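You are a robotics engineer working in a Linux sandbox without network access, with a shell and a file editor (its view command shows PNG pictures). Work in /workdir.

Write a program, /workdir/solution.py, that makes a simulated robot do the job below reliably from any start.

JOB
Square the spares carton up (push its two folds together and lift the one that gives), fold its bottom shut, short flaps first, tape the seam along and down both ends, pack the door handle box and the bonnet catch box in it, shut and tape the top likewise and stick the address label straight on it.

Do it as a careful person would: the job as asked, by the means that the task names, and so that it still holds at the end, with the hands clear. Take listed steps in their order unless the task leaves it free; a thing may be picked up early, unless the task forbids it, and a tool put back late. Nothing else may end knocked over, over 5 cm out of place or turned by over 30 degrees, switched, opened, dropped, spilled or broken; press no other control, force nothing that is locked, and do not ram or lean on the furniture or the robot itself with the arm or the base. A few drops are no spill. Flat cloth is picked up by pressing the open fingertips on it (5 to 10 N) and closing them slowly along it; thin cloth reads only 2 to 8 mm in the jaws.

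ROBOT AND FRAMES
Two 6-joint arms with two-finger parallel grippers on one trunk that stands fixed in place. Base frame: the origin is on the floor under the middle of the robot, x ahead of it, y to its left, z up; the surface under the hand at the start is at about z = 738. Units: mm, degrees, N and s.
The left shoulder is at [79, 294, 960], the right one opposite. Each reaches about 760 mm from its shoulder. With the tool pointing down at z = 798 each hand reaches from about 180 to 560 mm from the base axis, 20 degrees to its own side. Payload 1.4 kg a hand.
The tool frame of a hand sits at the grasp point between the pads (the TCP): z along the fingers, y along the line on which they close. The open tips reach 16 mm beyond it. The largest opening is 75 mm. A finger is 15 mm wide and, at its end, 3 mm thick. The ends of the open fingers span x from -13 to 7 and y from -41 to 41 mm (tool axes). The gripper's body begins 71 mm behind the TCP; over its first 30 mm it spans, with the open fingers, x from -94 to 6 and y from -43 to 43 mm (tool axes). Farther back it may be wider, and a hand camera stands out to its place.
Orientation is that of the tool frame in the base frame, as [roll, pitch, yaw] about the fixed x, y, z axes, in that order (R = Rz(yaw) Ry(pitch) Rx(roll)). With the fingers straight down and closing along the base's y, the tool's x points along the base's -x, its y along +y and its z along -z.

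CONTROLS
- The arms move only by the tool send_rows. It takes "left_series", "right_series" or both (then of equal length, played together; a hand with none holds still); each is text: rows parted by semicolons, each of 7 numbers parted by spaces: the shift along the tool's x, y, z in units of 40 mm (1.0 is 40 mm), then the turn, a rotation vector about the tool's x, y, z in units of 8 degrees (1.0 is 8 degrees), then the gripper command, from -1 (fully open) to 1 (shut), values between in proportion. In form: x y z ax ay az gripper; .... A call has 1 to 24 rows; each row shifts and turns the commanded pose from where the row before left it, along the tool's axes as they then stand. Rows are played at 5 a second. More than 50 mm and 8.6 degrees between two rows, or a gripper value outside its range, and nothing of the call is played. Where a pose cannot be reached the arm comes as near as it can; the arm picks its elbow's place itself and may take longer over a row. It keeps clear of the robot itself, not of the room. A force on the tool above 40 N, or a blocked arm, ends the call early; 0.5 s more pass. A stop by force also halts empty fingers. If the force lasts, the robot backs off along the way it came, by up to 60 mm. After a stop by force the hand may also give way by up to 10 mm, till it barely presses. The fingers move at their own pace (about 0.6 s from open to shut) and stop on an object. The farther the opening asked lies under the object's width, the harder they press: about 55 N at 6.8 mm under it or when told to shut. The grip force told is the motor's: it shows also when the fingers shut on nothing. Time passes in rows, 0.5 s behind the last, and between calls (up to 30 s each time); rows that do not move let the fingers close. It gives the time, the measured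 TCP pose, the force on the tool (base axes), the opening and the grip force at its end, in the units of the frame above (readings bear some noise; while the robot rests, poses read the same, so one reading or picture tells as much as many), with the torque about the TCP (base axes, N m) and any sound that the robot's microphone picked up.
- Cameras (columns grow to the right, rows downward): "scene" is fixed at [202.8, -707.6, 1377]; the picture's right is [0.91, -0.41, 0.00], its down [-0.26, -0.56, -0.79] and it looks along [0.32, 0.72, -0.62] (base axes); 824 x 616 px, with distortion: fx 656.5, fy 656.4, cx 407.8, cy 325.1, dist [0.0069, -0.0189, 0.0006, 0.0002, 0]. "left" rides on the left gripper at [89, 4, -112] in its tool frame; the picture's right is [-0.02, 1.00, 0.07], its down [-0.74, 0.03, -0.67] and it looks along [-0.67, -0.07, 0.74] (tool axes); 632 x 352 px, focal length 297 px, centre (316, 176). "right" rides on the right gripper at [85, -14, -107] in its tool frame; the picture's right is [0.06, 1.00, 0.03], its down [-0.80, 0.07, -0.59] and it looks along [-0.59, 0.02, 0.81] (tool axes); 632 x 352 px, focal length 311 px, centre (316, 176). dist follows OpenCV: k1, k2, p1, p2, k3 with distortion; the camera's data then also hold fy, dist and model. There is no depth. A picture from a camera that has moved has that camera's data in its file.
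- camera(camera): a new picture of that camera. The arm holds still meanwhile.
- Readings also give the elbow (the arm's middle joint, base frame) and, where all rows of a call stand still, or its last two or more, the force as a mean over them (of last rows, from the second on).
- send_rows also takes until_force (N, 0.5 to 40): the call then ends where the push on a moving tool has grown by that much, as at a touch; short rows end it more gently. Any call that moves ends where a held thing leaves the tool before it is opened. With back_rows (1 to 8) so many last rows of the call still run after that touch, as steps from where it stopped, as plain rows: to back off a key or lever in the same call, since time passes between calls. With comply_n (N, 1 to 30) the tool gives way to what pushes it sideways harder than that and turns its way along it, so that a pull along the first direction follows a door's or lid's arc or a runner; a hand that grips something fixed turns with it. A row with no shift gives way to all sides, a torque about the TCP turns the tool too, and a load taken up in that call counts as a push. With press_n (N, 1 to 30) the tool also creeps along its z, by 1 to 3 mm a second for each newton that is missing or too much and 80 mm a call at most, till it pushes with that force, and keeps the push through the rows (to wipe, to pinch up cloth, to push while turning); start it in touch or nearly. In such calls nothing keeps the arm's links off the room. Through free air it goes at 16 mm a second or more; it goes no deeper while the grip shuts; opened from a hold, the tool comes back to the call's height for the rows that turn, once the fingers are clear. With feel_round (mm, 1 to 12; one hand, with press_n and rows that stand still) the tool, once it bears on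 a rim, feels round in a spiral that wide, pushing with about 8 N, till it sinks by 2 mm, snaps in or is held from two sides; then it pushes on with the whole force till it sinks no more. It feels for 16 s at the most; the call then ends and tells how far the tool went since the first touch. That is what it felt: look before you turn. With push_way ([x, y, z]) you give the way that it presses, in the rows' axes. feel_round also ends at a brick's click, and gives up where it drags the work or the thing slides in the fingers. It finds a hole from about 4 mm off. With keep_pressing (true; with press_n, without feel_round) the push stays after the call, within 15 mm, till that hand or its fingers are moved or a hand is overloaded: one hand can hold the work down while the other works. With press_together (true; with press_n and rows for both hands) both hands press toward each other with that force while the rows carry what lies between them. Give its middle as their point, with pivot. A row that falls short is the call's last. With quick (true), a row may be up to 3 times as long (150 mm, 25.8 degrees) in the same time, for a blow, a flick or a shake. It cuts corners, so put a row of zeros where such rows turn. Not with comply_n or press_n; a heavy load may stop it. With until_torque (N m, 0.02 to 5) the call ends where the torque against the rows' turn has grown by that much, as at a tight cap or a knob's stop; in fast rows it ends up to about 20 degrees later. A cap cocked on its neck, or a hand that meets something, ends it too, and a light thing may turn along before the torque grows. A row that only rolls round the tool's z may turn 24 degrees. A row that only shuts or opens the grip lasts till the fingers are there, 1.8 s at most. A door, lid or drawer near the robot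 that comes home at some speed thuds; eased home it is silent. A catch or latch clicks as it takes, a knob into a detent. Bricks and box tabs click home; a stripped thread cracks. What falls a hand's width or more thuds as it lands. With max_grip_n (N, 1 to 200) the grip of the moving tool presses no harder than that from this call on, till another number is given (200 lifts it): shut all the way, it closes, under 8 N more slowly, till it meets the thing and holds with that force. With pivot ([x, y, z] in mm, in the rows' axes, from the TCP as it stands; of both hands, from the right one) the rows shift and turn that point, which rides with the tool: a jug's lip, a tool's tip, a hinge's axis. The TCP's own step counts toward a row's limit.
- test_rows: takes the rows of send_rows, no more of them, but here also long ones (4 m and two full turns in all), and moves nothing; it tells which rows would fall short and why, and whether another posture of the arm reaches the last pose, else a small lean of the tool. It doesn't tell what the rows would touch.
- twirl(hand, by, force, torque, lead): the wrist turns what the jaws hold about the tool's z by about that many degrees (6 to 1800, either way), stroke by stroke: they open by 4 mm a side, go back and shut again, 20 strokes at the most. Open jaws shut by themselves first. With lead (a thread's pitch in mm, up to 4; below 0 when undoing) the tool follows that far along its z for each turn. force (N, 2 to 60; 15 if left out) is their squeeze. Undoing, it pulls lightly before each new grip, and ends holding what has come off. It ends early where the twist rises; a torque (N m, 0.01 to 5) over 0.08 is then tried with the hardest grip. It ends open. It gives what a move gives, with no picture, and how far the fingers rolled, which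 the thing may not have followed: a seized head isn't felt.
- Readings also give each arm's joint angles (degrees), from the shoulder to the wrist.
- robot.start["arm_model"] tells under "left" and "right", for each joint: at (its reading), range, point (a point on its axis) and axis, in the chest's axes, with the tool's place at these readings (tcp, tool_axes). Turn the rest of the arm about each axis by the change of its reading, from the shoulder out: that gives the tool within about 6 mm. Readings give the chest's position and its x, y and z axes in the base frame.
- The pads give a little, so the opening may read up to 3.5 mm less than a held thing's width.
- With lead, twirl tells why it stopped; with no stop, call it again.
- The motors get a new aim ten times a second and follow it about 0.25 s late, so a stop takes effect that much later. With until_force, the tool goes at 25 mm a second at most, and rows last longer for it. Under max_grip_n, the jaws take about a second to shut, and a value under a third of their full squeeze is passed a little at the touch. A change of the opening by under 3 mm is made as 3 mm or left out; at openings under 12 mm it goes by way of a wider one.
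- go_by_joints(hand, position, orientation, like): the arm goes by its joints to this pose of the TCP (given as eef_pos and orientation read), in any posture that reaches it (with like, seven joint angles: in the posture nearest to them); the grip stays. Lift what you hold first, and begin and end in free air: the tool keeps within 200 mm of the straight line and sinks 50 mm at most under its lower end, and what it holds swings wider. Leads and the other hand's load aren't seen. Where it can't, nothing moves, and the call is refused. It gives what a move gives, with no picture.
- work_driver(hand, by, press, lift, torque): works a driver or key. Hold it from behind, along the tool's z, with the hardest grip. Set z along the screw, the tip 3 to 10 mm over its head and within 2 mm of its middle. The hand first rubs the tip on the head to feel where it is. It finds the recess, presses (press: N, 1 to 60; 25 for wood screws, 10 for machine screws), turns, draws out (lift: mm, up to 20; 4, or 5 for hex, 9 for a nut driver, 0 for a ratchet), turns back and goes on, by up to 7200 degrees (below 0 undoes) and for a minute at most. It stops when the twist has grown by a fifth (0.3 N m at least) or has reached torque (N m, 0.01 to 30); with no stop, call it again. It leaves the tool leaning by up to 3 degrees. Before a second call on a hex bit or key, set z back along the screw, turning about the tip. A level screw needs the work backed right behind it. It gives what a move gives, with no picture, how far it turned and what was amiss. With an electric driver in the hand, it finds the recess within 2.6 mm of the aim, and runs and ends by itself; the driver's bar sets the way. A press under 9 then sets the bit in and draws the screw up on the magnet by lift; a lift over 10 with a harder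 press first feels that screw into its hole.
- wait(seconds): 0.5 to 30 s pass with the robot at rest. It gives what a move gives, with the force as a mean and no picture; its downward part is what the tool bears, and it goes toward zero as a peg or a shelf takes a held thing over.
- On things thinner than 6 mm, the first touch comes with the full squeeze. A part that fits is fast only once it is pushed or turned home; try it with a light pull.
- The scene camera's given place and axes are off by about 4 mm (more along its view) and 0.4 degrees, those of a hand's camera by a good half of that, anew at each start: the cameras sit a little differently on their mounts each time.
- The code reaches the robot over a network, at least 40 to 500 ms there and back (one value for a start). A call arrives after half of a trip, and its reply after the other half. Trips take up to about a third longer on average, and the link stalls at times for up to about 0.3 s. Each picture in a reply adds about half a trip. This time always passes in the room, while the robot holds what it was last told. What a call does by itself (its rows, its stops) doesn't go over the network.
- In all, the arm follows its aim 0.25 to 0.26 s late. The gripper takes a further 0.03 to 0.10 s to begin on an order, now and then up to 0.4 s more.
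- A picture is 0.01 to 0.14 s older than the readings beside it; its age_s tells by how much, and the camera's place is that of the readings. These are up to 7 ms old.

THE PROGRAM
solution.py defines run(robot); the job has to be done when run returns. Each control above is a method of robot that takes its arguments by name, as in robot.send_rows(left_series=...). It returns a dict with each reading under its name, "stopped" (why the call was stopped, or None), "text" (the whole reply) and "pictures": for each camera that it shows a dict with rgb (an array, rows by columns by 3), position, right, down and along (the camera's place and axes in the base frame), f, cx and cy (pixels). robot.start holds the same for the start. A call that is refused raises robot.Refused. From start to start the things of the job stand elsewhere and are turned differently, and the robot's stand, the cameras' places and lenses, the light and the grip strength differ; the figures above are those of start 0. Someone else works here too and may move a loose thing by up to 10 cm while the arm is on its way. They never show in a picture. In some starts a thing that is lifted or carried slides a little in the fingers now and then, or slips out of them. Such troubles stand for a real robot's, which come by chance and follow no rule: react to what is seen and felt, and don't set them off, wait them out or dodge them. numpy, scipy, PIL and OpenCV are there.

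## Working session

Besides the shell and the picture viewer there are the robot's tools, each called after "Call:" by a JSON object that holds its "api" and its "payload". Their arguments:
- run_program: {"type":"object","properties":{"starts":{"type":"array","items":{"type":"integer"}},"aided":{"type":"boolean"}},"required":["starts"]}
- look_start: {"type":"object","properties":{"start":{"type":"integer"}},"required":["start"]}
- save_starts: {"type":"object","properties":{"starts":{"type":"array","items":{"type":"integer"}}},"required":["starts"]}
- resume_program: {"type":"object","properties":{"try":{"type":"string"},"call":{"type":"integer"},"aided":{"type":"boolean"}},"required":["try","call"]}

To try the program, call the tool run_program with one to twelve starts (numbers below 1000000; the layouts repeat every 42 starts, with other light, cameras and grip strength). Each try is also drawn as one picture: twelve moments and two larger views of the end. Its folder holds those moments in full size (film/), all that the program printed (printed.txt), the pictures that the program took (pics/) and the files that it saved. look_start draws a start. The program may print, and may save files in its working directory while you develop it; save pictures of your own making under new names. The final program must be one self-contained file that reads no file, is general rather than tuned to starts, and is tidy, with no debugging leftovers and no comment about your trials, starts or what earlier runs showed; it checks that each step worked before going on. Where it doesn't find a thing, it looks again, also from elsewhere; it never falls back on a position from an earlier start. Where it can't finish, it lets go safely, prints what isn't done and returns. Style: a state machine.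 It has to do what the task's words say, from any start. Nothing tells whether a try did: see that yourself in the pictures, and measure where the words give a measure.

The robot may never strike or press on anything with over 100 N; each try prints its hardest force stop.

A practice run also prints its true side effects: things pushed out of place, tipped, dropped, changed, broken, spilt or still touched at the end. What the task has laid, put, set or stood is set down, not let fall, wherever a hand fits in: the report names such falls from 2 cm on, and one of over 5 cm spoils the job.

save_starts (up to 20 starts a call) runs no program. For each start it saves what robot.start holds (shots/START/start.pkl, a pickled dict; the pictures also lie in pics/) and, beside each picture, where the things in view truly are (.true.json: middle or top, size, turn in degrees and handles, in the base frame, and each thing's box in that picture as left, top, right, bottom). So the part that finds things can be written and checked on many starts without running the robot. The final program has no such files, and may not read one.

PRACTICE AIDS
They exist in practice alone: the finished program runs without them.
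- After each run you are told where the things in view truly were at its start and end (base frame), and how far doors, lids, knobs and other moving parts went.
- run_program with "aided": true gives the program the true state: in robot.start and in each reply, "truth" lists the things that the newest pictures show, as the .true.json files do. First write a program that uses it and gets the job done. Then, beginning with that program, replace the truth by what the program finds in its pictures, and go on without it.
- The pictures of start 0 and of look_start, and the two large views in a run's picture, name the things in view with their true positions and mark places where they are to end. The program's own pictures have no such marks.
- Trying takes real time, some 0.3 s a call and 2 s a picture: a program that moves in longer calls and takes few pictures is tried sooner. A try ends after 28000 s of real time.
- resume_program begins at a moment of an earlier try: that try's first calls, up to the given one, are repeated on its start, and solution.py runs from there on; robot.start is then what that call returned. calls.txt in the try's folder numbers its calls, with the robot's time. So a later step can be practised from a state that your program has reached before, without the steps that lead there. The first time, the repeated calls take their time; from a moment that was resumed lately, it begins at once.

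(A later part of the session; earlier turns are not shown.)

```bash
cd /workdir && cat src/rig.py src/ways.py
```

```text
# ---------------------------------------------------------------- moving the arms
# A way is a list of stations. A station is a true tool pose, or such a pose and the force
# with which the tool is to push there; the soft joints are sent that much beyond the pose.

NO_PUSH = np.zeros(3)
TRUNK = [block(np.eye(4), (-200, -438, 0), (168, 438, 860)),
         block(np.eye(4), (-100, -50, 0), (10, 50, 2000))]


class Trouble(Exception):
    """A step cannot go on as planned."""


class NoRoom(Trouble):
    """A move was not begun, because it is out of reach or something is in its way."""


def other_hand(hand):
    return HANDS[hand == "left"]


def with_push(station):
    return station if isinstance(station, tuple) else (station, NO_PUSH)


def poses_of(way):
    return np.array([with_push(station)[0] for station in way])


class Arm:
    """One arm: where it is read, where it truly aims, and what it holds."""

    def __init__(self, hand, reply):
        self.hand = hand
        self.offsets = np.zeros(6)          # true joint angles less the read ones
        self.read_joints, self.push = np.zeros(6), NO_PUSH
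        self.take(None)
        self.read(reply)
        self.opening = self.width
        self.rest_here()

    def read(self, reply):
        turn = Rotation.from_euler("xyz", reply[self.hand + "_orientation"], degrees=True)
        self.reading = pose(reply[self.hand + "_eef_pos"], turn.as_matrix())
        q = joints_for(self.hand, self.reading)[0]
        q += droop(self.hand, q, self.load(q, self.push))
        q[0] = np.clip(self.read_joints[0], q[0] - PLAY[0], q[0] + PLAY[0])
        self.read_joints = q
        self.width = reply[self.hand + "_width"]

    def rest_here(self):
        self.command, self.joints = self.reading, self.read_joints + self.offsets
        self.push, self.trim = NO_PUSH, np.zeros(6)

    def take(self, thing, grip=None):
        """Notes what the hand holds, by which grip, and from which point it then pushes."""
        self.thing, self.grip, self.held, self.point = thing, grip, (), TIP
        if thing:
            balls = thing.balls()
            self.held = np.c_[apply(inv(grip), balls[:, :3]), balls[:, 3]]
            self.point = apply(inv(grip), thing.point)

    @property
    def aim(self):
        return link_frames(self.hand, self.joints)[-1]

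    @property
    def place(self):
        return link_frames(self.hand, self.read_joints + self.offsets)[-1]

    @property
    def busy(self):
        return len(self.held) > 0 or self.push.any()

    @property
    def holds(self):
        return bool(self.thing) and abs(self.width + 1 - self.thing.girth) < 7

    @property
    def lag(self):
        """From where the point that pushes is, to where it should be."""
        return apply(self.aim, self.point) - apply(self.place, self.point)

    def balls(self):
        return arm_balls(self.hand, self.joints, self.width, self.held)

    def sweeps(self, way):
        """The balls of the arm at all stations of a way."""
        centres, radii = arm_balls(self.hand, self.solve(poses_of(way))[0], self.width, self.held)
        return centres.reshape(-1, 3), np.tile(radii, len(way))

    def solve(self, poses):
        q, margin = joints_for(self.hand, poses)
        read = q - self.offsets
        return q, np.minimum(margin, np.minimum(read - JOINT_LOW, JOINT_HIGH - read).min(-1))

    def takes(self, postures, poses):
        """Whether the arm takes just these postures for their poses, with room to spare."""
        q, margin = self.solve(poses)
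        return (np.abs(q - postures).max(-1) < 1) & (margin > 6)

    def load(self, q, push):
        """The motors' torque for a push and for the weight of what is held."""
        tool = link_frames(self.hand, q)[-1]
        torque = jacobian(self.hand, q, apply(tool, self.point))[:, :3] @ push
        if self.thing:
            balance = apply(tool @ inv(self.grip), self.thing.balance)
            torque += jacobian(self.hand, q, balance)[:, 2] * self.thing.weight
        return torque

    def command_for(self, q, push):
        load = self.load(q, push)
        q = q - self.offsets - droop(self.hand, q, load) + self.trim + np.degrees(load / STIFFNESS)
        return link_frames(self.hand, np.clip(q, JOINT_LOW + 0.3, JOINT_HIGH - 0.3))[-1]


class Rig:
    """Plans and plays the moves of both arms."""

    def __init__(self, robot):
        self.robot = robot
        self.arms = {hand: Arm(hand, robot.start) for hand in HANDS}
        self.sounds = ""

    def note(self, reply):
        for arm in self.arms.values():
            arm.read(reply)
        self.sounds += str(reply.get("heard") or "")
        return reply

    def wait(self, seconds):
        self.note(self.robot.wait(seconds=seconds))

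    def play(self, rows, **options):
        """Plays rows of (joint angles, push, command) for one hand or both."""
        for first in range(0, len(next(iter(rows.values()))), 24):
            series = {}
            for hand in rows:
                arm, lines = self.arms[hand], []
                for arm.joints, arm.push, command in rows[hand][first:first + 24]:
                    step, arm.command = inv(arm.command) @ command, command
                    grip = np.clip(1 - arm.opening / 37.5, -1, 1)
                    numbers = [*step[:3, 3] / 40, *to_rotvec(step[:3, :3]) / 8, grip]
                    lines.append(" ".join(f"{n:.5f}" for n in numbers))
                series[hand + "_series"] = "; ".join(lines)
            reply = self.note(self.robot.send_rows(**series, **options))
            lost = [h for h in rows if reply["stopped"] or f"{h} hand out of reach" in reply["text"]]
            for hand in lost:
                self.arms[hand].rest_here()
            if lost:
                raise Trouble(reply["stopped"] or "a pose was out of reach")

    def rows_along(self, legs, step, turn):
        """Cuts legs into rows; a leg gives, for each hand, joint angles and push at t in 0..1."""
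        rows = {hand: [] for hand in legs[0]}
        last = {hand: self.arms[hand].command for hand in rows}
        loaded = {hand: self.arms[hand].command_for(*at(0)) for hand, at in legs[0].items()}
        for left in range(round(max(apart(last[hand], loaded[hand])[1] for hand in rows) / 4), 0, -1):
            for hand, at in legs[0].items():
                last[hand] = blend(last[hand], loaded[hand], 1 / left)
                rows[hand].append((*at(0), last[hand]))
        for leg in legs:
            count = 1
            for hand, at in leg.items():
                point = pose(self.arms[hand].point)
                far, turned = apart(*[link_frames(hand, at(t)[0])[-1] @ point for t in (0, 1)])
                pushed = np.linalg.norm(at(1)[1] - at(0)[1])
                count = max(count, math.ceil(max(far / step, turned / turn, pushed / 2)))
            while True:
                new = {hand: [(*s, self.arms[hand].command_for(*s))
                              for s in map(at, np.linspace(0, 1, count + 1)[1:])]
                       for hand, at in leg.items()}
                steps = [apart(a, b) for hand in new for a, b in
                         itertools.pairwise([last[hand]] + [row[2] for row in new[hand]])]
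                if np.all(np.max(steps, 0) < (48, 8.4)):
                    break
                count += 1 + count // 3
                if count > 300:
                    raise Trouble("the arm cannot follow that way")
            for hand in rows:
                rows[hand] += new[hand]
                last[hand] = new[hand][-1][2]
        return rows

    def follow(self, step=20, turn=6, **ways):
        """Takes the hands straight from station to station, in step with each other."""
        def line(arm, a, b):
            point = pose(arm.point)

            def at(t):
                q, margin = arm.solve(blend(a[0] @ point, b[0] @ point, t) @ inv(point))
                if margin < -4:
                    raise NoRoom(f"the {arm.hand} hand cannot reach that pose")
                return q, a[1] + t * (b[1] - a[1])
            return at

        legs = [{} for _ in range(max(map(len, ways.values())))]
        for hand, way in ways.items():
            arm = self.arms[hand]
            way = [(arm.aim, arm.push)] + [with_push(s) for s in way + way[-1:] * len(legs)]
            for leg, (a, b) in zip(legs, itertools.pairwise(way)):
                leg[hand] = line(arm, a, b)
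        self.play(self.rows_along(legs, step, turn))

    def go(self, step=20, turn=6, **stations):
        self.follow(step, turn, **{hand: [station] for hand, station in stations.items()})

    def jaws(self, squeeze=200, **openings):
        rows = {}
        for hand, opening in openings.items():
            arm = self.arms[hand]
            arm.opening = opening
            rows[hand] = [(arm.joints, arm.push, arm.command)]
        self.play(rows, max_grip_n=squeeze)

    def settle(self, hand):
        """Takes out, in free air, what friction leaves between aim and place."""
        arm = self.arms[hand]
        arm.trim = arm.trim + np.clip(arm.joints - arm.read_joints - arm.offsets, -2, 2)
        self.go(**{hand: arm.aim})

    def track(self, hand, way):
        """Rolls along a surface, and takes out at each station how far the hand has strayed."""
        arm = self.arms[hand]
        for T, push in way:
            self.go(8, 4, **{hand: (T, push)})
            normal = push / max(np.linalg.norm(push), 0.5)
            given = normal * (arm.lag @ normal)
            if np.linalg.norm(arm.lag - given) > 45:
                raise Trouble(f"the {hand} hand has strayed from its way")
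            strayed = arm.solve(shifted(T, -given))[0] - arm.read_joints - arm.offsets
            arm.trim = arm.trim + 0.7 * np.clip(strayed, -2.5, 2.5)

    def realign(self, hand):
        """Makes the robot's commanded pose agree with the one that is kept here."""
        arm = self.arms[hand]
        turn = Rotation.from_matrix(arm.command[:3, :3]).as_euler("xyz", degrees=True)
        with suppress(self.robot.Refused):
            self.note(self.robot.go_by_joints(hand=hand, position=arm.command[:3, 3].tolist(),
                                              orientation=turn.tolist()))

    def steer(self, stations, squeeze):
        """Brings what both hands squeeze along a direction on to its place against friction."""
        lead = {hand: np.zeros(3) for hand in stations}
        for _ in range(2):
            miss = {hand: (self.arms[hand].lag - lead[hand]) * (1, 1, 0) for hand in stations}
            common = sum(miss.values()) @ squeeze / 2
            for hand in stations:
                lead[hand] += 0.7 * (miss[hand] + (common - miss[hand] @ squeeze) * squeeze)
            self.go(8, **{hand: (shifted(T, lead[hand]), push) for hand, (T, push) in stations.items()})

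    def clearance(self, hand, q, blocks, opening, held, other, touching=False):
        """The least gap of each posture; with touching, the fingertips are left out."""
        balls = arm_balls(hand, q, opening, held)
        gaps = gaps_to_blocks(balls, blocks + TRUNK)
        upper, lower = [(balls[0][..., part, :], balls[1][part])
                        for part in (slice(0, 4), slice(10, None))]
        gap = np.minimum(gaps[..., 1:-4 if touching else None].min(-1),
                         gap_between(upper, lower) - 10)
        return gap if other is None else np.minimum(gap, gap_between(balls, other) - 15)

    def rate(self, hand, poses, blocks, opening=0, held=(), other=None):
        """For each row of poses, the least room that it leaves, in mm or in degrees of a joint."""
        q, room = self.arms[hand].solve(poses)
        room = room.min(-1)
        near = room > -5
        if near.any():
            gap = self.clearance(hand, q[near], blocks, opening, held, other, touching=True)
            room[near] = np.minimum(room[near], gap.min(-1))
        return room

    def choose(self, hand, make, options, blocks, cost=lambda *option: 0, ample=10, **carried):
        """Of all combinations of options, the one for which make gives the best way."""
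        options = list(itertools.product(*options))
        room = self.rate(hand, np.array([poses_of(make(*o)) for o in options]), blocks, **carried)
        merit = 4 * np.minimum(room, ample) + 20 * np.minimum(room, 2) - [cost(*o) for o in options]
        if room[merit.argmax()] < -3:
            raise NoRoom(f"the {hand} hand has no room for that")
        return options[merit.argmax()]

    def swing(self, hand, postures):
        """Takes an arm straight by its joints through some postures."""
        def line(a, b):
            return {hand: lambda t: (a + t * (b - a), NO_PUSH)}

        arm = self.arms[hand]
        arm.trim = np.zeros(6)
        legs = [line(a, b) for a, b in itertools.pairwise([arm.joints, *postures])]
        self.play(self.rows_along(legs, *((25, 6) if arm.thing else (40, 8))))

    def travel(self, hand, goal, blocks, berth=12):
        """Takes a hand through free air, by way of up to two other postures."""
        arm, other = self.arms[hand], self.arms[other_hand(hand)].balls()
        start, (end, margin) = arm.joints, arm.solve(with_push(goal)[0])
        if margin < -3 or gap_between(arm.sweeps([goal]), other) < 5:
            raise NoRoom(f"the {hand} hand cannot reach that pose")

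        def gap(q):
            return self.clearance(hand, q, blocks, max(arm.width, arm.opening), arm.held, other)

        def free(a, b):
            t = np.linspace(0, 1, 4 + int(np.abs(b - a).max() / 2.5))
            gaps = gap(a + t[:, None] * (b - a))
            ends = np.minimum(gaps[0] - 2 + 40 * t, gaps[-1] + 38 - 40 * t)
            return np.all(gaps >= np.minimum(berth, ends))

        if free(start, end):
            return self.swing(hand, [end])
        random = np.random.default_rng(0)
        vias = (start + (end - start) * np.clip(random.uniform(-0.5, 1.5, (1500, 1)), 0, 1)
                + random.normal(size=(1500, 6)) * random.uniform(4, 35, (1500, 1)))
        vias = np.clip(vias, JOINT_LOW + 14, JOINT_HIGH - 14)
        vias = vias[arm.takes(vias, link_frames(hand, vias)[-1]) & (gap(vias) > 1.6 * berth)]
        vias = vias[np.argsort(sum(np.linalg.norm(vias - q, axis=1) for q in (start, end)))]
        firsts, lasts = [], []
        for via in vias[:400]:
            out, back = free(start, via), free(via, end)
            if out and back:
                return self.swing(hand, [via, end])
            firsts += [via] if out else []
            lasts += [via] if back else []
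        for a, b in itertools.product(firsts[:40], lasts[:40]):
            if free(a, b):
                return self.swing(hand, [a, b, end])
        if berth > 3:
            return self.travel(hand, goal, blocks, 3)
        raise NoRoom(f"the {hand} hand finds no free way")


# ---------------------------------------------------------------- ways of the hands
# Edges have frames like the flaps' hinges: x along the edge, y outward, z up.

EITHER = (1, -1)
OUTWARD = {"left": -1, "right": 1}          # each hand's end of the carton, along its x


def stance(side, tilt, lean=0, twist=0):
    """A hand over an edge: its camera toward side * x, tilted outward, leaning toward x."""
    return rot(Z, twist) @ rot(X, -tilt) @ rot(Y, lean) @ axes(-Z, side * X)


def touch(frame, turn, point, push=NO_PUSH):
    """The station with the fingertips at a point; turn, point and push are given in the frame."""
    return frame @ tip_at(vec(*point), turn), frame[:3, :3] @ vec(*push)


def reaching(hand, point, pitch, roll):
    """A hand over a point, its fingers pitched away from its shoulder."""
    return rot(Z, heading(point - BASE[hand])) @ rot(Y, -pitch) @ TOOL_DOWN @ rot(Z, roll)


def dragging_way(hand, points, press, pitch, roll):
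    """Presses the fingertips on the first point, draws them along the others and lifts them."""
    def at(point, up=0, push=0):
        return tip_at(point + Z * up, reaching(hand, points[0], pitch, roll)), -Z * push

    return [at(points[0], 35), at(points[0]), *[at(point, 0, press) for point in points],
            at(points[-1]), at(points[-1], 35)]


DRAGGING = ((-10, 0, 10, 20, 30, 40, 50, 60, 68), (0, 45, -45))


def squaring_way(carton, hand, side, tilt, twist):
    """Both folds are pushed together; the left one stays down, the right one is led up and over."""
    base = carton.frame @ pose(-75 * cos(carton.skew) * X)
    turn = rot(Z, -90 * OUTWARD[hand]) @ stance(side, tilt, twist=twist)
    foot = vec(-103, 0, 8)

    def at(angle, squeeze, down=0):
        fold = vec(105 + 150 * cos(angle), 0, 6 + 150 * sin(angle))
        push = unit(fold - foot) * squeeze
        return (foot, push - 2 * Z) if hand == "left" else (fold, -push - down * Z)

    out = OUTWARD[hand] * X
    first = foot if hand == "left" else at(carton.skew - 1, 0)[0] + 2 * X
    down = -2 * Z * (first[2] < 20)
    way = [(first + 20 * out + 40 * Z,), (first + 20 * out,), (first + 20 * out, down), (first, down),
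           (first, 1.5 * down - 8 * out * (carton.skew < 20))]
    for angle, *push in ((6, 8), (9, 16), (20, 16), (30, 11), (45, 6), (60, 4), (75, 3), (90, 3),
                         (100, 2, 1), (110, 1, 2), (112, 0, 3)):
        way.append(at(angle, *push) if angle > carton.skew else way[-1])
    if hand == "left":
        way += [(foot + vec(-30, 0, 15),)] + [(foot + vec(-120, 0, 110),)] * 7
    else:
        way += [at(angle, 0, down) for angle, down in
                ((112, 3), (112, 3), (125, 3), (140, 3), (125, 2), (110, 1), (100, 0))]
        way.append((way[-1][0] + vec(80, 0, 30),))
    return [touch(base, turn, *station) for station in way]


SQUARING = (EITHER, (39, 48, 54), range(-30, 31, 15))
OVERFOLDED = 20                             # so many stations of that way lead to the farthest fold


def flap_grip(x, side, lean, fold=0, depth=50):
    """A hand that holds a flap by its faces, in the frame of the hinge."""
    return pose(R=rot(X, fold)) @ pose((x, CARD / 2, depth), stance(side, 0, lean))


def standing_way(carton, goal, side, lean, turn):
    """The lying tube is taken by its upper bottom flap and stood on its top flaps."""
    hinge, upright = carton.walls()["back"][0], goal @ level(0, 0, carton.waist, turn)
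    enter = carton.hinge("back") @ pose(flap_grip(-15, side, lean, -8)[:3, 3], stance(side, 25, lean))
    way = [shifted(blend(carton.tube, upright, t), Z * up) @ hinge @ flap_grip(-15, side, lean, -bend)
           for t, up, bend in ((0, 0, 25), (.15, 25, 25), (.3, 42, 25), (.5, 48, 15), (.75, 38, 8),
                               (1, 12, 3), (1, 0, 0))]
    return [enter @ pose(-70 * Z), enter, *way, way[-1] @ pose(-60 * Z)]


STANDING = (EITHER, (-50, -42, -35, -27, -20), (0, 12))


def clamp(hand, frame, turn, across, height, gap=0, squeeze=0):
    """The station of a hand's tips on its end wall of a carton that stands in the frame."""
    end = OUTWARD[hand]
    return touch(frame, rot(Z, -90 * end) @ turn, (end * (111 + gap), across, height),
                 (-end * squeeze, 0, 0.04 * squeeze))


CLAMPING = (EITHER, (35, 45), (-35, -25, -15, 15, 25, 35))


def sliding_way(carton, goal, hand, *option):
    at = partial(clamp, hand, turn=stance(*option), across=0, height=carton.middle[2] - carton.z + 20)
    return [at(carton.frame, gap=25), at(carton.frame), at(carton.frame, squeeze=7),
            at(goal, squeeze=7), at(goal), at(goal, gap=25)]


def turning_way(carton, hand, *option):
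    """Lifted by two points below its middle, the carton swings over; it is rolled on to its base."""
    path = [(-18, 91, 25), (-18, 91)] + [(across, height, 0, 9) for across, height in (
        (-18, 91), (-8, 105), (-8, 118), (-18, 128), (-28, 140), (-45, 143), (-45, 128), (-20, 124),
        (10, 112), (40, 96), (50, 88))] + [(50, 88), (50, 88, 30)]
    return [clamp(hand, carton.frame, stance(*option), *station) for station in path]


def folding_way(hinge, side, tilt, lean):
    """The jaws come down over a short flap; then the outer finger pushes it far into the carton."""
    held = hinge @ flap_grip(36 * side, side, lean, -tilt, 62)
    inward = -0.7 * tilt * hinge[:3, 1]
    way = [shifted(held, inward + 52 * Z), shifted(held, inward), held]
    for a, force in ((0, 0), (12, 3), (28, 5), (48, 5), (70, 5), (90, 5), (115, 5), (135, 5), (148, 6),
                     (120, 3), (90, 0), (50, 0), (10, 0)):
        point = rot(X, a) @ (36 * side, 5, 54) - rot(X, -tilt) @ Y * FOLDING_OPENING / 2
        way.append(touch(hinge, stance(side, tilt, np.interp(a, (0, 90), (lean, 3 * side))), point,
                         -force * rot(X, min(a, 130)) @ Y))
    return way


FOLDING = (EITHER, (16, 21), (0, 12, -12, 24, -24))
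FOLDING_OPENING = 36


def creasing_way(hinge, backs, side, lean):
    """One hand pushes a long flap in, while the other backs the opposite wall."""
    path = [(30, 52, 0, 0), (7, 52, 0, 0), (-9, 52, .8, .15), (-22, 50, .8, .4)]
    path += [(7 * cos(a) - 57 * sin(a), 57 * cos(a) + 7 * sin(a), cos(a), sin(a) + 0.3 * (a == 90))
             for a in (45, 60, 75, 90)] + [(-50, 30, 0, 0), (-30, 55, 0, 0), (30, 55, 0, 0)]
    if backs:
        path = [(max(out, 7), -15, inward, 0) for out, _, inward, _ in path]
    return [touch(hinge, stance(side, 35, lean), (0, out, up), -7.5 * vec(0, inward, down))
            for out, up, inward, down in path]


CREASING = (EITHER, range(-30, 31, 5))
CREASED = 8


def tucking_way(hinge, lean):
    """The far long flap is taken by its end and bent in over the short flaps."""
    way = [hinge @ flap_grip(-82, -1, lean, fold, 56) for fold in (0, 20, 40, 62, 35)]
    return ([way[0] @ pose(-55 * Z), way[0]] + [(T, -3 * Z) for T in way[1:4]]
            + [way[4], way[4] @ pose(-60 * Z)])


def pinning_way(hinge, tilt):
    """The open fingers hold both short flaps down."""
    return [touch(hinge, rot(X, tilt) @ axes(-Z, -Y), (6, -102, up), -Z * down)
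            for up, down in ((105, 0), (30, 0), (-5, 3))]


TUCKING, PINNING = [(-60, -52, -68)], [(18, 24)]


def box_grip(box, side, pitch):
    """A hand that holds a box across its width, near its top, in the box's frame."""
    return pose(Z * (box.size[2] - 7), rot(Z, 90 - 90 * side) @ rot(Y, -pitch) @ TOOL_DOWN)


def packing_way(carton, box, end, pitch, lean):
    """A box goes down the middle of the carton and then aside, the hand leaning clear of the wall."""
    def at(x, y, z, pitch, lean):
        return carton.frame @ pose((end * x, lane * y, z + box.size[2] + 1), rot(X, lean)
                                   @ rot(Z, 90 - 90 * end) @ rot(Y, -pitch) @ TOOL_DOWN)

    lane, aside = box.lane, 63 - box.size[1] / 2
    return [at(-10, 0, 212, pitch, lean), at(-10, 0, 150, 0.7 * pitch, 0.7 * lean),
            at(-6, 0, 95, 3 + 0.3 * pitch, 0.3 * lean), at(10, 10, 62, 8, 6 * lane),
            at(12, 0.7 * aside, 33, 6, 13 * lane), at(12, aside, 8, 6, 19 * lane)]


PACKING = (EITHER, (0, 16, 32), (-15, 0, 15, 25))


def gun_grip(side, pitch):
    """A hand on the gun's handle, in the gun's frame; with side -1 its camera faces the nose."""
    return pose((-64, -17, 26), rot(Y, -pitch) @ TOOL_DOWN @ rot(Z, 90 - 90 * side))


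TAPING_GRIP = gun_grip(-1, 24)


def taping_way(top, grip, path):
    """Stations for the roller: along the seam, height, the handle's slope, and the push."""
    way = []
    for along, up, slope, push in path:
        turn = axes(-Y, X * cos(slope) - Z * sin(slope))
        inward = -Z if up > 10 else -np.sign(along) * top[:3, 0]
        way.append((top @ pose(vec(along, 0, up) - turn @ Gun.point, turn) @ grip, push * inward))
    return way


TAPE_APPROACH = [(150, 70, 75, 0), (150, -20, 84, 0), (135, -51, 87, 0)]
TAPE_UP = [(121, -51, 87, 2), (121, -51, 87, 5), (121, -35, 87, 5), (121, -18, 87, 4.5),
           (121, -6, 86, 2.5), (119, 7, 84, 1), (107, 17, 84, 0.2), (100, 12.5, 85, 2),
           (94, 12.5, 85, 7), *[(along, 12.5, 85, 9) for along in (82, 64, 46, 28)]]
TAPE_ALONG = [(28 - 19 * i, 12.5, 85 - 7.5 * i, 9 - i / 3) for i in range(7)]
TAPE_DOWN = [(-95, 12.5, 39, 4), (-104, 12.5, 39, 1.5), (-117, 10.5, 39, 0.2), (-122, -8, 39, 1),
             (-121, -14, 39, 3.5), *[(-121, up, 39, 5) for up in (-27, -39, -51)]]
TAPE_CUT = [(-121, -52, 52, 5), (-123, -53, 61, 5), (-126, -54, 70, 5)]
TAPE_LEAVE = [(-150, -57, 60, 0), (-155, 45, 50, 0)]


def shutting_way(top, lean):
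    """The open fingers press both long flaps down near the left end."""
    return [touch(top, rot(Y, -lean) @ TOOL_DOWN, (along, 0, up), -Z * down) for along, up, down in (
        (-65, 100, 0), (-65, 45, 0), (-65, 35, 8), (-65, 15, 14), (-65, 0, 16), (-70, 10, 0),
        (-90, 50, 0))]


SHUTTING = [(40, 34, 28)]


def pressing_way(top, point, force, bearing, tilt, roll):
    """Shut fingers come down on a point of the top."""
    turn = stance(1, tilt, twist=bearing) @ rot(Z, roll)
    return [touch(top, turn, (*point, up), -Z * down) for up, down in ((28, 0), (3, 0), (3, force))]


PRESSING = (range(0, 360, 15), (25, 40, 55, 65), range(0, 360, 45))


def label_grip(side, pitch, slant):
    """A hand that holds the label by its free end, in a frame there with y along the label."""
    return pose((0, 2, 0), rot(Z, slant) @ rot(X, -pitch) @ axes(Y, side * X))


def peeling_way(feeder, grip):
    """The tips pass over and under the label's free end; shut, they draw it back and up."""
    at = feeder.frame @ pose(feeder.label_end) @ grip
    back, raised = -unit(at[:3, 2] * (1, 1, 0)), -TIP[2] * at[2, 2] * Z
    return ([shifted(at, out * back + part * raised) for out, part in ((36, 2), (28, 1), (2, 1), (0, .5))]
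            + [shifted(at, up * Z - out * feeder.frame[:3, 1])
               for out, up in ((10, 8), (30, 18), (50, 40), (70, 90))])


PEELING = (EITHER, (14, 18, 22, 28, 34), range(-30, 31, 10))


def labelling_way(top, side, slant):
    """The hanging label is lowered on to the far long flap, and the hand is drawn off its end."""
    at = top @ level(-56, 36, 0, -90) @ label_grip(side, 22, 1.06 * slant)
    return [shifted(at, up * Z) for up in (100, 62, 13)] + [shifted(at, 16 * Z - 40 * top[:3, 0])]


def moves_of(work, carton):
    """The hand, the way and its options for each move of a piece of work on the standing carton."""
    back, front = carton.hinge("back"), carton.hinge("front")
    moves = {"short": [(hand, partial(folding_way, carton.hinge(hand)), FOLDING) for hand in HANDS],
             "long": [("left", partial(tucking_way, back), TUCKING), ("right", partial(pinning_way, back), PINNING)]
             + [(hand, partial(creasing_way, hinge, backs), CREASING)
                for hand, hinge in zip(HANDS, (back, front)) for backs in (False, True)],
             "tape": [("left", partial(shutting_way, carton.top), SHUTTING),
                      ("right", partial(taping_way, carton.top, TAPING_GRIP, TAPE_APPROACH + TAPE_ALONG + TAPE_DOWN + TAPE_CUT), ())],
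             "turn": [(hand, partial(turning_way, carton, hand), CLAMPING) for hand in HANDS]}
    return moves[work] + [(hand, partial(sliding_way, carton, carton.frame, hand), CLAMPING) for hand in HANDS]
```

```bash
cd /workdir && cat tools/snap.py && cat src/hooks.py src/hooks2.py && cat s.py && cat c.sh
```

```text
"""J=job('059',k): the Job of a snapshot (k=None: end), offline"""
import sys,pickle,glob,os,time
exec(open('/workdir/tools/off.py').read())
for _n in ('ways','job'): exec(compile(open('/workdir/src/%s.py'%_n).read(),'/workdir/src/%s.py'%_n,'exec'))
_h=open('/workdir/src/hooks.py').read(); exec(_h[_h.index('def _thaw'):_h.index('class _Rec')])
def job(d,k=None):
    L=pickle.load(open(rundir(d)+'/log.pkl','rb')); return _thaw(L['end'] if k is None else L['snaps'][k][2],None,{})
def why(J,hand,T,blocks,opening=0,held=()):
    q,m=J.arms[hand].solve(T); b=arm_balls(hand,q,opening,held); g=np.array([gaps_to_blocks(b,[k]) for k in blocks+TRUNK])[:,1:-4]; i,j=np.unravel_index(g.argmin(),g.shape)
    return 'q %s margin %.0f gap %.0f block %d/%d ball %d'%(q.round(),m,g.min(),i,len(blocks),j+1)
def trace(d,k,t0,t1,frame='frame'):
    """tips in the carton frame of snapshot k, with true wall/flap angles"""
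    J=job(d,k); L=pickle.load(open(rundir(d)+'/log.pkl','rb')); C=getattr(J.carton,frame) if isinstance(frame,str) else frame
    for n,kw,r in L['calls']:
        H=[h for h in HANDS if h+'_series' in kw]
        if t0<=r.get('clock',0)<=t1 and H:
            for h in H: J.arms[h].read(r)
            print(r['clock'],*['%s%d %s F%s'%(h[0],kw[h+'_series'].count(';')+1,apply(inv(C)@J.arms[h].place,J.arms[h].point).round().astype(int),(vec(*r[h+'_force'])@C[:3,:3]).round().astype(int)) for h in H],' '.join('%s%.0f'%(''.join(w[0] for w in t['name'].split()[2:4]),t['now']) for t in r.get('truth') or [] if 'now' in t and abs(t['now'])>2 and 'back wall' not in t['name'] and 'right wall' not in t['name']),r.get('heard') or '')


# ======== dev hooks
import pickle, builtins, base64, zlib, time as _time, traceback as _tb
np.set_printoptions(precision=1, suppress=True, linewidth=170)
_LOG=open('out.txt','w'); _CALLS=[]; _VIEWS=[]; _SNAPS=[]
def print(*a): builtins.print(*a,file=_LOG,flush=True)
def _freeze(o):
    if isinstance(o,_Rec): return {'__c':'robot'}
    if isinstance(o,dict): return {k:_freeze(v) for k,v in o.items()}
    if type(o) in (list,tuple): return type(o)(_freeze(v) for v in o)
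    if type(o).__name__ in globals() and hasattr(o,'__dict__') and not callable(o):
        return {'__c':type(o).__name__,'__id':id(o),**{k:_freeze(v) for k,v in vars(o).items() if not (isinstance(o,View) and k not in('camera','lens','given','place','joints','widths','held','number'))}}
    return o
def _thaw(o,robot,seen):
    if isinstance(o,dict) and '__c' in o:
        if o['__c']=='robot': return robot
        if o['__id'] not in seen:
            seen[o['__id']]=x=object.__new__(globals()[o['__c']]); vars(x).update({k:_thaw(v,robot,seen) for k,v in o.items() if k[:2]!='__'})
        return seen[o['__id']]
    if isinstance(o,dict): return {k:_thaw(v,robot,seen) for k,v in o.items()}
    if type(o) in (list,tuple): return type(o)(_thaw(v,robot,seen) for v in o)
    return o
class _Rec:
    def __init__(s,robot): s.robot=robot; s.start=s.last=robot.start; s.Refused=robot.Refused; s.pics=0; s.truth={}
    def __getattr__(s,name):
        def call(**kw):
            r=getattr(s.robot,name)(**kw); s.pics+=name=='camera'
            if 'clock' in r: s.last=r
            s.truth.update({t['name']:dict(t,clock=s.last['clock']) for t in r.get('truth') or []})
            _CALLS.append((name,kw,{k:v for k,v in r.items() if k!='pictures'}))
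            if name=='send_rows':
                for l in r['text'].split('\n'):
                    if l and not l.startswith(('left_','right_','chest','clock','left j','right j','stops so','hardest','stopped')): print('  !',r['clock'],l[:170])
            return r
        return call
_vinit=View.__init__
def _vi(self,camera,picture,arms):
    _vinit(self,camera,picture,arms); self.number=_R.pics; _VIEWS.append(_freeze(self))
View.__init__=_vi
def run(robot):
    global _R,_J
    _R=_Rec(robot); _J=None
    try:
        if _RESUME:
            _J=_thaw(pickle.loads(zlib.decompress(base64.b64decode(_RESUME))),_R,{})
            _J.visits=Counter()
        else: _J=Job(_R)
        _main(_J)
    except Exception as e: print('CRASH',repr(e)[:200],' '.join('%s:%d'%(f.name,f.lineno) for f in _tb.extract_tb(e.__traceback__)[3:]))
    finally: pickle.dump(dict(calls=_CALLS,views=_VIEWS,snaps=_SNAPS,end=_freeze(_J)),open('log.pkl','wb'))
def _main(job): job.run()
_T0=_time.process_time()
def _truth_of(t):
    """true frame of a thing (moved into the calibrated frame once the gauge is known)"""
    T=_R.truth; n={'tape gun':'blue tape gun','address label':'label feeder','carton':'spares carton'}.get(t.name,t.name); G=getattr(_J,'gauge',np.eye(4)); extra=''
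    if t.name=='carton':
        T={k.replace('spares carton ',''):v for k,v in T.items() if v['clock']>=_R.last['clock']-12}
        wall=[n for n in ('left wall','right wall','back wall') if n in T][0]
        w=-unit(T[wall]['axis']); th=T[wall]['now'] if wall!='back wall' else 180-T[wall]['now']
        u=sum(sg*unit(T[n]['axis']) for n,sg in (('back bottom flap',1),('back top flap',-1),('front bottom flap',-1),('front top flap',1)) if n in T)
        R=axes(np.cross(u,w),u); d=R@vec(cos(th),0,sin(th))*75; a=R[:,0]*105
        c=np.mean([vec(*T[n]['pivot'])-o for n,o in (('left wall',-a+d),('right wall',a-d),('back wall',a+d)) if n in T],0); up=w[2]>.5
        fl=[T.get(s+(' top' if up else ' bottom')+' flap',{}).get('now',np.nan) for s in (('right','front','left','back') if up else SIDES)]
        extra='skew %.0f/%.0f rblf '%(t.skew,180-th if up else th)+' '.join('%.0f/%.0f'%(getattr(t,s),a) for s,a in zip(SIDES,fl))+(' TILT %.0f'%np.degrees(np.arccos(w[2])) if .1<abs(w[2])<.997 else '')
        return G@pose(c,rot(Z,heading(u))),t.middle,extra
    return G@level(*T[n]['centre'][:2],T[n]['foot_top_z'][0],T[n]['yaw']),t.frame[:3,3],'tilt %s'%T[n]['tilt'] if T[n]['tilt'] else ''
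def _cmp(t,tag=''):
    try: F,p,x=_truth_of(t); e='err %s %.1f %s'%((p-F[:3,3]).round().astype(int),wrap(t.yaw-heading(F[:3,0]),180),x)
    except Exception as ex: e='skew %.0f rblf %s'%(t.skew,[int(getattr(t,s)) for s in SIDES]) if t.name=='carton' else ''
    print('  see',t.name[:6],'#%d'%_R.pics,'(%.0f %.0f %.0f)'%(t.x,t.y,t.yaw),e,tag)
def _wrap(cls,name,after):
    f=getattr(cls,name)
    def g(self,*a,**k): r=f(self,*a,**k); after(self,r,*a,**k); return r
    setattr(cls,name,g)
_wrap(Thing,'follow',lambda t,r,views,*a:_cmp(t,'%.2f'%t.likeness(t.clearest(views,2))+('' if r else ' NOT FOUND')))
def _gauge(j,r):
    if _R.truth:
        A=np.array([t.frame[:3,3] for t in (j.carton,j.gun,j.feeder,*j.boxes)]); A[0]=j.carton.middle
        _R.truth={k:dict(v,clock=1e9) for k,v in _R.truth.items()}; B=np.array([_truth_of(t)[0][:3,3] for t in (j.carton,j.gun,j.feeder,*j.boxes)]); up=np.array([[0,0,150]])
        R=Rotation.align_vectors(np.r_[A-A.mean(0),up],np.r_[B-B.mean(0),up])[0].as_matrix(); j.gauge=pose(A.mean(0)-R@B.mean(0),R); print('  gauge',A.mean(0)-B.mean(0),to_rotvec(R),'worst',np.abs(apply(j.gauge,B)-A).max(0))
        _R.truth={k:dict(v,clock=0) for k,v in _R.truth.items()}
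    print('  bench',j.bench.frame[:3,3],round(heading(j.bench.frame[:3,0])),*['%s (%.0f %.0f %.0f)'%(t.name[:4],t.x,t.y,t.yaw) for t in j.things()])
_wrap(Job,'survey',_gauge)
_VERB=False
def _fol(rig,r,*a,**ways):
    if _VERB:
        C=_J.carton.top if _J.at_state in('tape','label') else _J.carton.frame; print('    t%.0f'%_R.last['clock'],*[x for h in ways for x in (h[0],apply(inv(C)@rig.arms[h].place,rig.arms[h].point).round().astype(int),'lag',(rig.arms[h].lag@C[:3,:3]).round().astype(int),'w%.0f'%rig.arms[h].width)],' '.join('%s%.0f'%(''.join(w[0] for w in n.split()[2:4]),t['now']) for n,t in sorted(_R.truth.items()) if abs(t.get('now',0))>2 and abs(t['now']-90)>3.5 and t['clock']==_R.last['clock'] and 'k wall' not in n and 'ht wall' not in n and not (_J.carton.lower and 'bottom' in n)))
_wrap(Rig,'follow',_fol)
_wrap(Rig,'choose',lambda s,r,h,*a,**k:_VERB and print('    choose',h,r if np.ndim(r[0])==0 else ''))
_step=Job.step; _STOP=None
def _st(self,state):
    global _FIRST
    if _RESUME and state=='come_home': state=self.at_state
    self.at_state=state
    if self.leaflet: self.rig.wait(0.5)
    _SNAPS.append((state,_R.last['clock'],pickle.loads(pickle.dumps(_freeze(self))))); print('%d %s t%.0f cpu%.0f'%(len(_SNAPS)-1,state,_R.last['clock'],_time.process_time()-_T0))
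    if (state==_STOP and len(_SNAPS)>1) or not hasattr(self,state) or sum(s[0]=='recover' for s in _SNAPS)>_MAXREC: return None
    return _step(self,state)
Job.step=_st
_wrap(HeldGun,'sight',lambda h,r,b:print('  sight #%d slid %.0f swung %.1f support %.0f'%(_R.pics,h.slid,h.swung,h.support([b])[0])))
_TC=[None]
def _tc(c,r,v): _TC[0]=r
_wrap(Carton,'tape_contrast',_tc)
_ct=Job.check_tape
def _ct2(self):
    try: return _ct(self)
    finally: _TC[0] and print('  tape #%d'%_R.pics,(100*_TC[0][0]).round(),'top min %.0f nan %d'%(100*np.nanmin(_TC[0][1]),np.isnan(_TC[0][1]).sum()),(100*_TC[0][2]).round())
Job.check_tape=_ct2
def _lf(l,r,views): F=inv(_J.carton.top)@l.frame; print('  label #%d at'%_R.pics,F[:2,3].round(),'yaw %.1f like %.2f'%(heading(F[:3,0]),l.likeness(views)))
_wrap(Label,'fit',_lf)
"""python3 s.py [RUNNO]: compact summary of all tries of a run"""
import sys,glob,re,os
ds=sorted(glob.glob('runs/*')); n=sys.argv[1] if len(sys.argv)>1 else os.path.basename(ds[-1])[:3]
for d in sorted(glob.glob('runs/'+n+'*')):
    if not os.path.exists(d+'/out.txt'): print(d,open(d+'/printed.txt').read()[-700:]); continue
    L=open(d+'/out.txt').read().split('\n'); out=[]; st=''; snaps=[]
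    for l in L:
        m=re.match(r'(\d+) (\w+) t(\d+)',l)
        if m: st='%s:%s t%s'%m.groups(); continue
        if 'heard' in l:
            if 'snap' in l: snaps.append(l.split()[1].split('.')[0])
            if set(re.findall(r'[a-z]+',l))<={'heard','rip','snap'}: continue
        if l.startswith('  see'):
            m=re.search(r'err \[(.*?)\] (\S+)',l); bad='NOT' in l
            if m: e=[abs(float(x)) for x in m[1].split()]; bad|=(max(e[:2])>9 or abs(float(m[2]))>4) and e[2]<15
            bad|=any(abs(float(a)-float(b))>12 and min(float(a),float(b))<80 for a,b in re.findall(r'(-?\d+)/(-?\d+)',l)) and (not m or e[2]<15)
            if not bad or (m and e[2]>15): continue
        if l.startswith(('  gauge','  bench','    ')) or 'changed by as much' in l or not l: continue
        if l.startswith('  sight') and abs(float(l.split()[3]))<10 and abs(float(l.split()[5]))<4: continue
        out.append(('' if l.startswith(('  tape','  label','The','Not')) else '['+st+'] ')+re.sub(' +',' ',l.strip())[:150])
    print('==',d[5:],st,'snaps',*snaps); print(*['  '+o for o in out[:int(os.environ.get('N',14))]],sep='\n')
# sh c.sh SLICE [name-part] [run]: calls of the last run
d=$(ls -d runs/${3}* | tail -1); python3 - $d "$@" <<'P'
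import pickle,sys
L=pickle.load(open(sys.argv[1]+'/log.pkl','rb')); C=list(enumerate(L['calls']))
s=sys.argv[2]
if s[0]=='t': a,b=map(float,s[1:].split(':')); C=[c for c in C if a<=c[1][2].get('clock',-1)<=b]
else: C=eval('C['+s+']')
R=lambda v:' '.join('%.0f'%x for x in v)
for i,(n,k,r) in C:
    H=[h for h in('left','right') if h+'_series' in k]
    print(i+1,n[:4],r.get('clock',''),*['%s%d (%s) F(%s) w%s g%.0f'%(h[0],k[h+'_series'].count(';')+1,R(r[h+'_eef_pos']),R(r[h+'_force']),r[h+'_width'],r[h+'_grasp_force']) for h in H],r.get('heard') or '',(r.get('stopped') or '')[:50],*['| %s %s %s %s'%(R(t['centre']),t.get('yaw',''),t.get('tilt',''),t.get('now','')) for t in r.get('truth') or [] if len(sys.argv)>3 and sys.argv[3] and sys.argv[3] in t['name']])
P
```

```bash
cd /workdir && python3 s.py 064 | cut -c1-260 | head -70; ls runs | tail -8
```

```text
== 064_start1 16:recover t921 snaps
  [7:fold_short t450] fold_short: the short flaps do not stay down
  [9:fold_short t528] fold_short: the short flaps do not stay down
  [11:fold_short t633] fold_short: the short flaps do not stay down
  [13:fold_short t733] fold_short: the short flaps do not stay down
  [15:fold_short t837] fold_short: the short flaps do not stay down
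  Not done: fold the bottom; tape the bottom; pack the door handle box; pack the bonnet catch box; fold the top; tape the top; stick the label on straig
== 064_start12 16:recover t653 snaps
  [4:square t261] square: stopped in row 7 (left hand): the force on the tool passed its limit at 40 N (the readings are from after the stop); the commanded pose is now
  [8:stand_up t344] see carton #70 (305 -125 4) err [ 1 -14 0] 87.1 skew 86/88 rblf 78/-0 -3/-5 90/0 102/2 TILT 118 0.93
  [8:stand_up t344] stand_up: the carton does not stand
  [9:recover t384] see carton #73 (258 -113 -102) err [-48 5 2] -18.7 skew 98/82 rblf -6/-0 3/-4 30/0 78/2 TILT 117 0.85
  [11:fold_long t511] fold_long: the carton does not slide where it should
  [13:stand_up t632] stand_up: the left hand has no room for that
  [15:stand_up t651] stand_up: the left hand has no room for that
  Not done: fold the bottom; tape the bottom; pack the door handle box; pack the bonnet catch box; fold the top; tape the top; stick the label on straig
== 064_start22 41:recover t2139 snaps 775 1912 1913 2083
  [9:tape t688] sight #84 slid 10 swung 0.4 support 528
  tape #88 [20. 18. 15. 16. 19.] top min 36 nan 0 [16. 15. 16. 14. 13.]
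  [11:turn t831] see carton #91 (400 -87 -56) err [ 0 -4 1] 0.1 skew 87/87 rblf 105/90 90/90 114/90 72/90 0.88
  [14:arrange t913] arrange: the door handle box could not be moved
  [17:arrange t1052] see door h #109 (577 88 -93) err [17 1 0] 1.4 0.36
  [17:arrange t1052] see door h #109 (577 89 -94) err [17 3 0] 0.9 0.32
  [21:check_pack t1179] see bonnet #118 (322 -107 126) err [-8 -3 15] -2.1 tilt 3 0.05 NOT FOUND
  [21:check_pack t1179] check_pack: the bonnet catch box is not seen in the carton
  [23:pack t1216] see bonnet #122 (322 -107 126) err [-8 -3 15] -2.1 tilt 3 -0.19 NOT FOUND
  [24:check_pack t1226] see bonnet #127 (333 -118 129) err [ 3 -14 -3] 0.9 tilt 3 0.17
  [32:fold_long t1522] see carton #150 (385 -76 -42) err [-2 -4 3] 0.7 skew 92/92 rblf 78/80 0/1 72/89 0/1 0.77
  [32:fold_long t1522] fold_long: the long flaps do not stay down
  [36:tape t1824] sight #170 slid 14 swung 0.7 support 673
  [36:tape t1824] ! 1920.1 right hand out of reach, approached as far as the arm can: row 14 (row 14: the arm would meet the other arm; short by 8.0 mm and 1.0 degrees)
== 064_start3 19:recover t927 snaps
  [4:square t298] square: the carton did not stay square
  [8:square t419] see carton #76 (361 -64 -86) err [0 1 0] -0.8 skew 88/92 rblf 9/0 -3/0 3/0 -12/1 0.99
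  [12:take_gun t715] see tape g #96 (374 -559 21) err [4 3 0] 0.5 0.33 NOT FOUND
  [12:take_gun t715] take_gun: the tape gun is no longer where it was
  [14:take_gun t800] see tape g #101 (374 -559 21) err [4 2 0] 0.4 0.34 NOT FOUND
  [14:take_gun t800] take_gun: the tape gun is no longer where it was
  [16:take_gun t848] see tape g #106 (374 -559 20) err [4 3 0] 0.2 0.34 NOT FOUND
  [16:take_gun t848] take_gun: the tape gun is no longer where it was
  [18:take_gun t899] see tape g #111 (374 -558 21) err [5 3 0] 0.4 0.33 NOT FOUND
  [18:take_gun t899] take_gun: the tape gun is no longer where it was
  Not done: tape the bottom; pack the door handle box; pack the bonnet catch box; fold the top; tape the top; stick the label on straight; put the tape 
== 064_start33 18:recover t543 snaps
  [2:lay_out t206] see door h #50 (466 -41 110) err [2 2 0] 4.8 0.33
  [2:lay_out t206] see door h #51 (460 -33 104) err [-4 11 0] -0.5 0.34
  [5:square t363] square: stopped in row 11 (right hand): the force on the tool passed its limit at 40 N (the readings are from after the stop); the commanded pose is n
  [8:square t408] square: stopped in row 7 (left hand): the force on the tool passed its limit at 40 N (the readings are from after the stop); the commanded pose is now
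  [11:square t452] square: stopped in row 8 (left hand): the force on the tool passed its limit at 40 N (the readings are from after the stop); the commanded pose is now
  [14:square t491] square: stopped in row 8 (left hand): the force on the tool passed its limit at 40 N (the readings are from after the stop); the commanded pose is now
  [17:square t529] square: stopped in row 7 (left hand): the force on the tool passed its limit at 40 N (the readings are from after the stop); the commanded pose is now
  Not done: square the carton; fold the bottom; tape the bottom; pack the door handle box; pack the bonnet catch box; fold the top; tape the top; stick 
== 064_start5 26:recover t1589 snaps 862 1032 1237 1409 1580
  [13:tape t778] ! 868.2 right hand out of reach, approached as far as the arm can: row 12 (row 12: the arm would meet the other arm; short by 8.0 mm and 1.0 degrees)
  [13:tape t778] tape: a pose was out of reach
  [16:tape t948] ! 1040.4 left hand out of reach, approached as far as the arm can: row 4 (row 4: the arm would meet the other arm; short by 13.0 mm and 2.0 degrees)
  [16:tape t948] tape: a pose was out of reach
  [19:tape t1153] ! 1243.3 right hand out of reach, approached as far as the arm can: row 13 (row 13: the arm would meet the other arm; short by 7.0 mm and 1.0 degrees)
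  [19:tape t1153] tape: a pose was out of reach
  [22:tape t1325] ! 1414.7 right hand out of reach, approached as far as the arm can: row 11 (row 11: the arm would meet the other arm; short by 4.0 mm and 0.0 degrees)
  [22:tape t1325] tape: a pose was out of reach
  [25:tape t1495] ! 1587.6 left hand out of reach, approached as far as the arm can: row 3 (row 3: the arm would meet the other arm; short by 8.0 mm and 1.0 degrees)
  [25:tape t1495] tape: a pose was out of reach
  Not done: tape the bottom; pack the door handle box; pack the bonnet catch box; fold the top; tape the top; stick the label on straight; put the tape 
062_start5
063_start5
064_start1
064_start12
064_start22
064_start3
064_start33
064_start5
```

```bash
cd /workdir && grep -v '^    ' runs/064_start33/out.txt | head -32 | cut -c1-200; sh c.sh t363:400 "" 064_start33 | cut -c1-220; sh c.sh t261:300 "" 064_start12 | cut -c1-220
```

```text
0 come_home t0 cpu0
1 survey t9 cpu0
  gauge [-1.9 -8.3 -5.4] [-0.1 -0.1 -0. ] worst [4.7 1.7 0.5]
  bench [285.8 194.6 733.6] -7 cart (401 -421 -113) tape (508 -688 -10) addr (612 -44 -121) leaf (726 -367 -106) door (466 -43 105) bonn (355 -88 -127)
2 lay_out t206 cpu22
  see bonnet #48 (355 -86 -128) err [1 3 0] -0.9  0.45
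  see bonnet #49 (352 -91 -128) err [-2 -2  0] -0.7  0.50
  see bonnet #49 (353 -91 -128) err [-2 -1  0] -1.1  0.48
  see door h #50 (466 -41 110) err [2 2 0] 4.8  0.33
  see door h #51 (460 -33 104) err [-4 11  0] -0.5  0.34
  see door h #51 (462 -40 104) err [-2  3  0] -0.7  0.34
  see carton #53 (400 -420 -113) err [-6  1  0] -1.4 skew 2/2 rblf 0/nan 0/0 0/0 0/0 0.98
  see carton #56 (395 -358 -95) err [-4  0  0] -0.6 skew 2/2 rblf 0/nan 0/0 0/0 0/0 0.98
3 lay_out t321 cpu40
  see carton #59 (394 -359 -95) err [-4 -1  0] -0.8 skew 2/2 rblf 0/nan 0/0 0/0 0/0 0.98
  see carton #62 (384 -337 -90) err [-3 -1  0] -0.8 skew 2/2 rblf 0/nan 0/0 0/0 0/0 0.98
4 lay_out t356 cpu42
  see carton #65 (384 -336 -90) err [-4 -1  0] -0.7 skew 2/2 rblf 0/nan 0/0 0/0 0/0 0.98
5 square t363 cpu42
square: stopped in row 11 (right hand): the force on the tool passed its limit at 40 N (the readings are from after the stop); the commanded pose is now the measured one
6 recover t378 cpu42
  see carton #68 (382 -304 -92) err [-2 -1  0] -1.1 skew 2/2 rblf 0/nan 0/0 0/0 0/0 0.98
  see carton #68 (382 -304 -92) err [-2 -1  0] -1.1 skew 2/2 rblf 0/nan 0/0 0/0 0/0 0.98
7 lay_out t401 cpu43
  see carton #71 (382 -304 -92) err [-3  0  0] -1.3 skew 2/2 rblf 0/nan 0/0 0/0 0/0 0.98
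8 square t408 cpu43
square: stopped in row 7 (left hand): the force on the tool passed its limit at 40 N (the readings are from after the stop); the commanded pose is now the measured one
9 recover t423 cpu44
  see carton #74 (382 -303 -92) err [-2  0  0] -1.1 skew 2/2 rblf 0/nan 0/0 0/0 0/0 0.98
  see carton #74 (382 -303 -92) err [-2  0  0] -1.1 skew 2/2 rblf 0/nan 0/0 0/0 0/0 0.98
10 lay_out t446 cpu44
  see carton #77 (382 -304 -92) err [-3  0  0] -0.9 skew 2/2 rblf 0/nan 0/0 0/0 0/0 0.99
242 send 363.8 l1 (347 -242 938) F(0 -2 -0) w0.0 g43 r1 (307 -337 951) F(-0 0 -0) w10.1 g0  
243 send 369.2 l24 (386 -127 786) F(1 -1 1) w0.0 g44  
244 send 370.3 l2 (384 -120 792) F(0 0 -1) w0.0 g43  
245 send 372.4 r7 (388 -546 802) F(-1 2 1) w10.1 g0  
246 send 374.4 l7 (382 -117 752) F(-3 3 6) w0.0 g43 r7 (387 -547 759) F(-0 -1 4) w9.9 g0  
247 send 377.4 l11 (371 -170 771) F(0 -0 -1) w0.0 g43 r11 (379 -499 760) F(-1 1 1) w9.9 g0  stopped in row 11 (right hand): the force on the t
248 wait 378.5  
249 send 379.3 l1 (372 -170 771) F(-1 0 -0) w0.0 g42  
250 send 381.4 l8 (371 -168 838) F(0 -0 -1) w0.0 g43  
251 go_b 382.2  
252 send 383.0 r1 (378 -500 760) F(-1 1 1) w10.1 g0  
253 send 385.0 r7 (376 -498 827) F(1 -1 0) w10.1 g0  
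254 go_b 385.8  
255 send 391.4 l24 (332 -220 876) F(2 -1 0) w0.0 g42  
256 send 394.2 l11 (355 -240 944) F(0 -1 -0) w0.0 g43  
257 wait 395.3  
259 send 397.3 r6 (310 -338 954) F(1 -1 -0) w10.1 g0  
260 wait 398.4  
262 wait 399.6  
200 send 261.7 l1 (356 -135 963) F(-0 -1 -1) w0.0 g43 r1 (312 -246 946) F(0 -0 -1) w10.1 g0  
201 send 263.5 l6 (443 -26 807) F(-2 1 0) w0.0 g42  
202 send 265.3 r6 (314 -421 803) F(-0 1 1) w10.1 g0  
203 send 267.4 l7 (443 -28 774) F(-0 0 -0) w0.0 g0 r7 (315 -422 764) F(-0 0 1) w10.1 g0  stopped in row 7 (left hand): the force on the too
204 wait 268.5  
205 send 269.5 l1 (441 -25 767) F(-3 0 1) w0.0 g0  
206 send 271.4 l7 (439 -24 831) F(-0 0 -1) w0.0 g0  
207 go_b 272.2  
208 send 273.0 r1 (315 -422 764) F(-0 1 -1) w10.1 g0  
209 send 275.0 r7 (313 -420 831) F(0 0 0) w10.1 g0  
210 go_b 275.8  
211 send 277.6 l6 (360 -135 958) F(2 -1 -0) w0.0 g0  
212 wait 278.6  
214 send 280.8 r7 (306 -251 955) F(1 -0 1) w10.1 g0  
215 wait 281.9  
217 wait 283.1  
219 wait 284.6  
220 send 285.5 l1 (357 -145 971) F(-1 1 -0) w0.0 g0  
221 wait 286.6  
223 send 287.6 r1 (303 -248 949) F(-0 0 0) w10.1 g0  
224 wait 288.7  
226 wait 289.9  
228 wait 291.2  
229 send 292.1 l1 (357 -145 971) F(-1 -0 0) w0.0 g0 r1 (303 -248 949) F(0 -0 0) w10.1 g0  
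230 send 293.8 l6 (445 -25 808) F(1 -1 0) w0.0 g0  
231 send 295.8 r7 (315 -421 804) F(-1 2 1) w10.1 g0  
232 send 297.6 l6 (444 -24 768) F(-0 1 5) w0.0 g0 r6 (316 -423 762) F(-1 -2 3) w9.8 g0  
```

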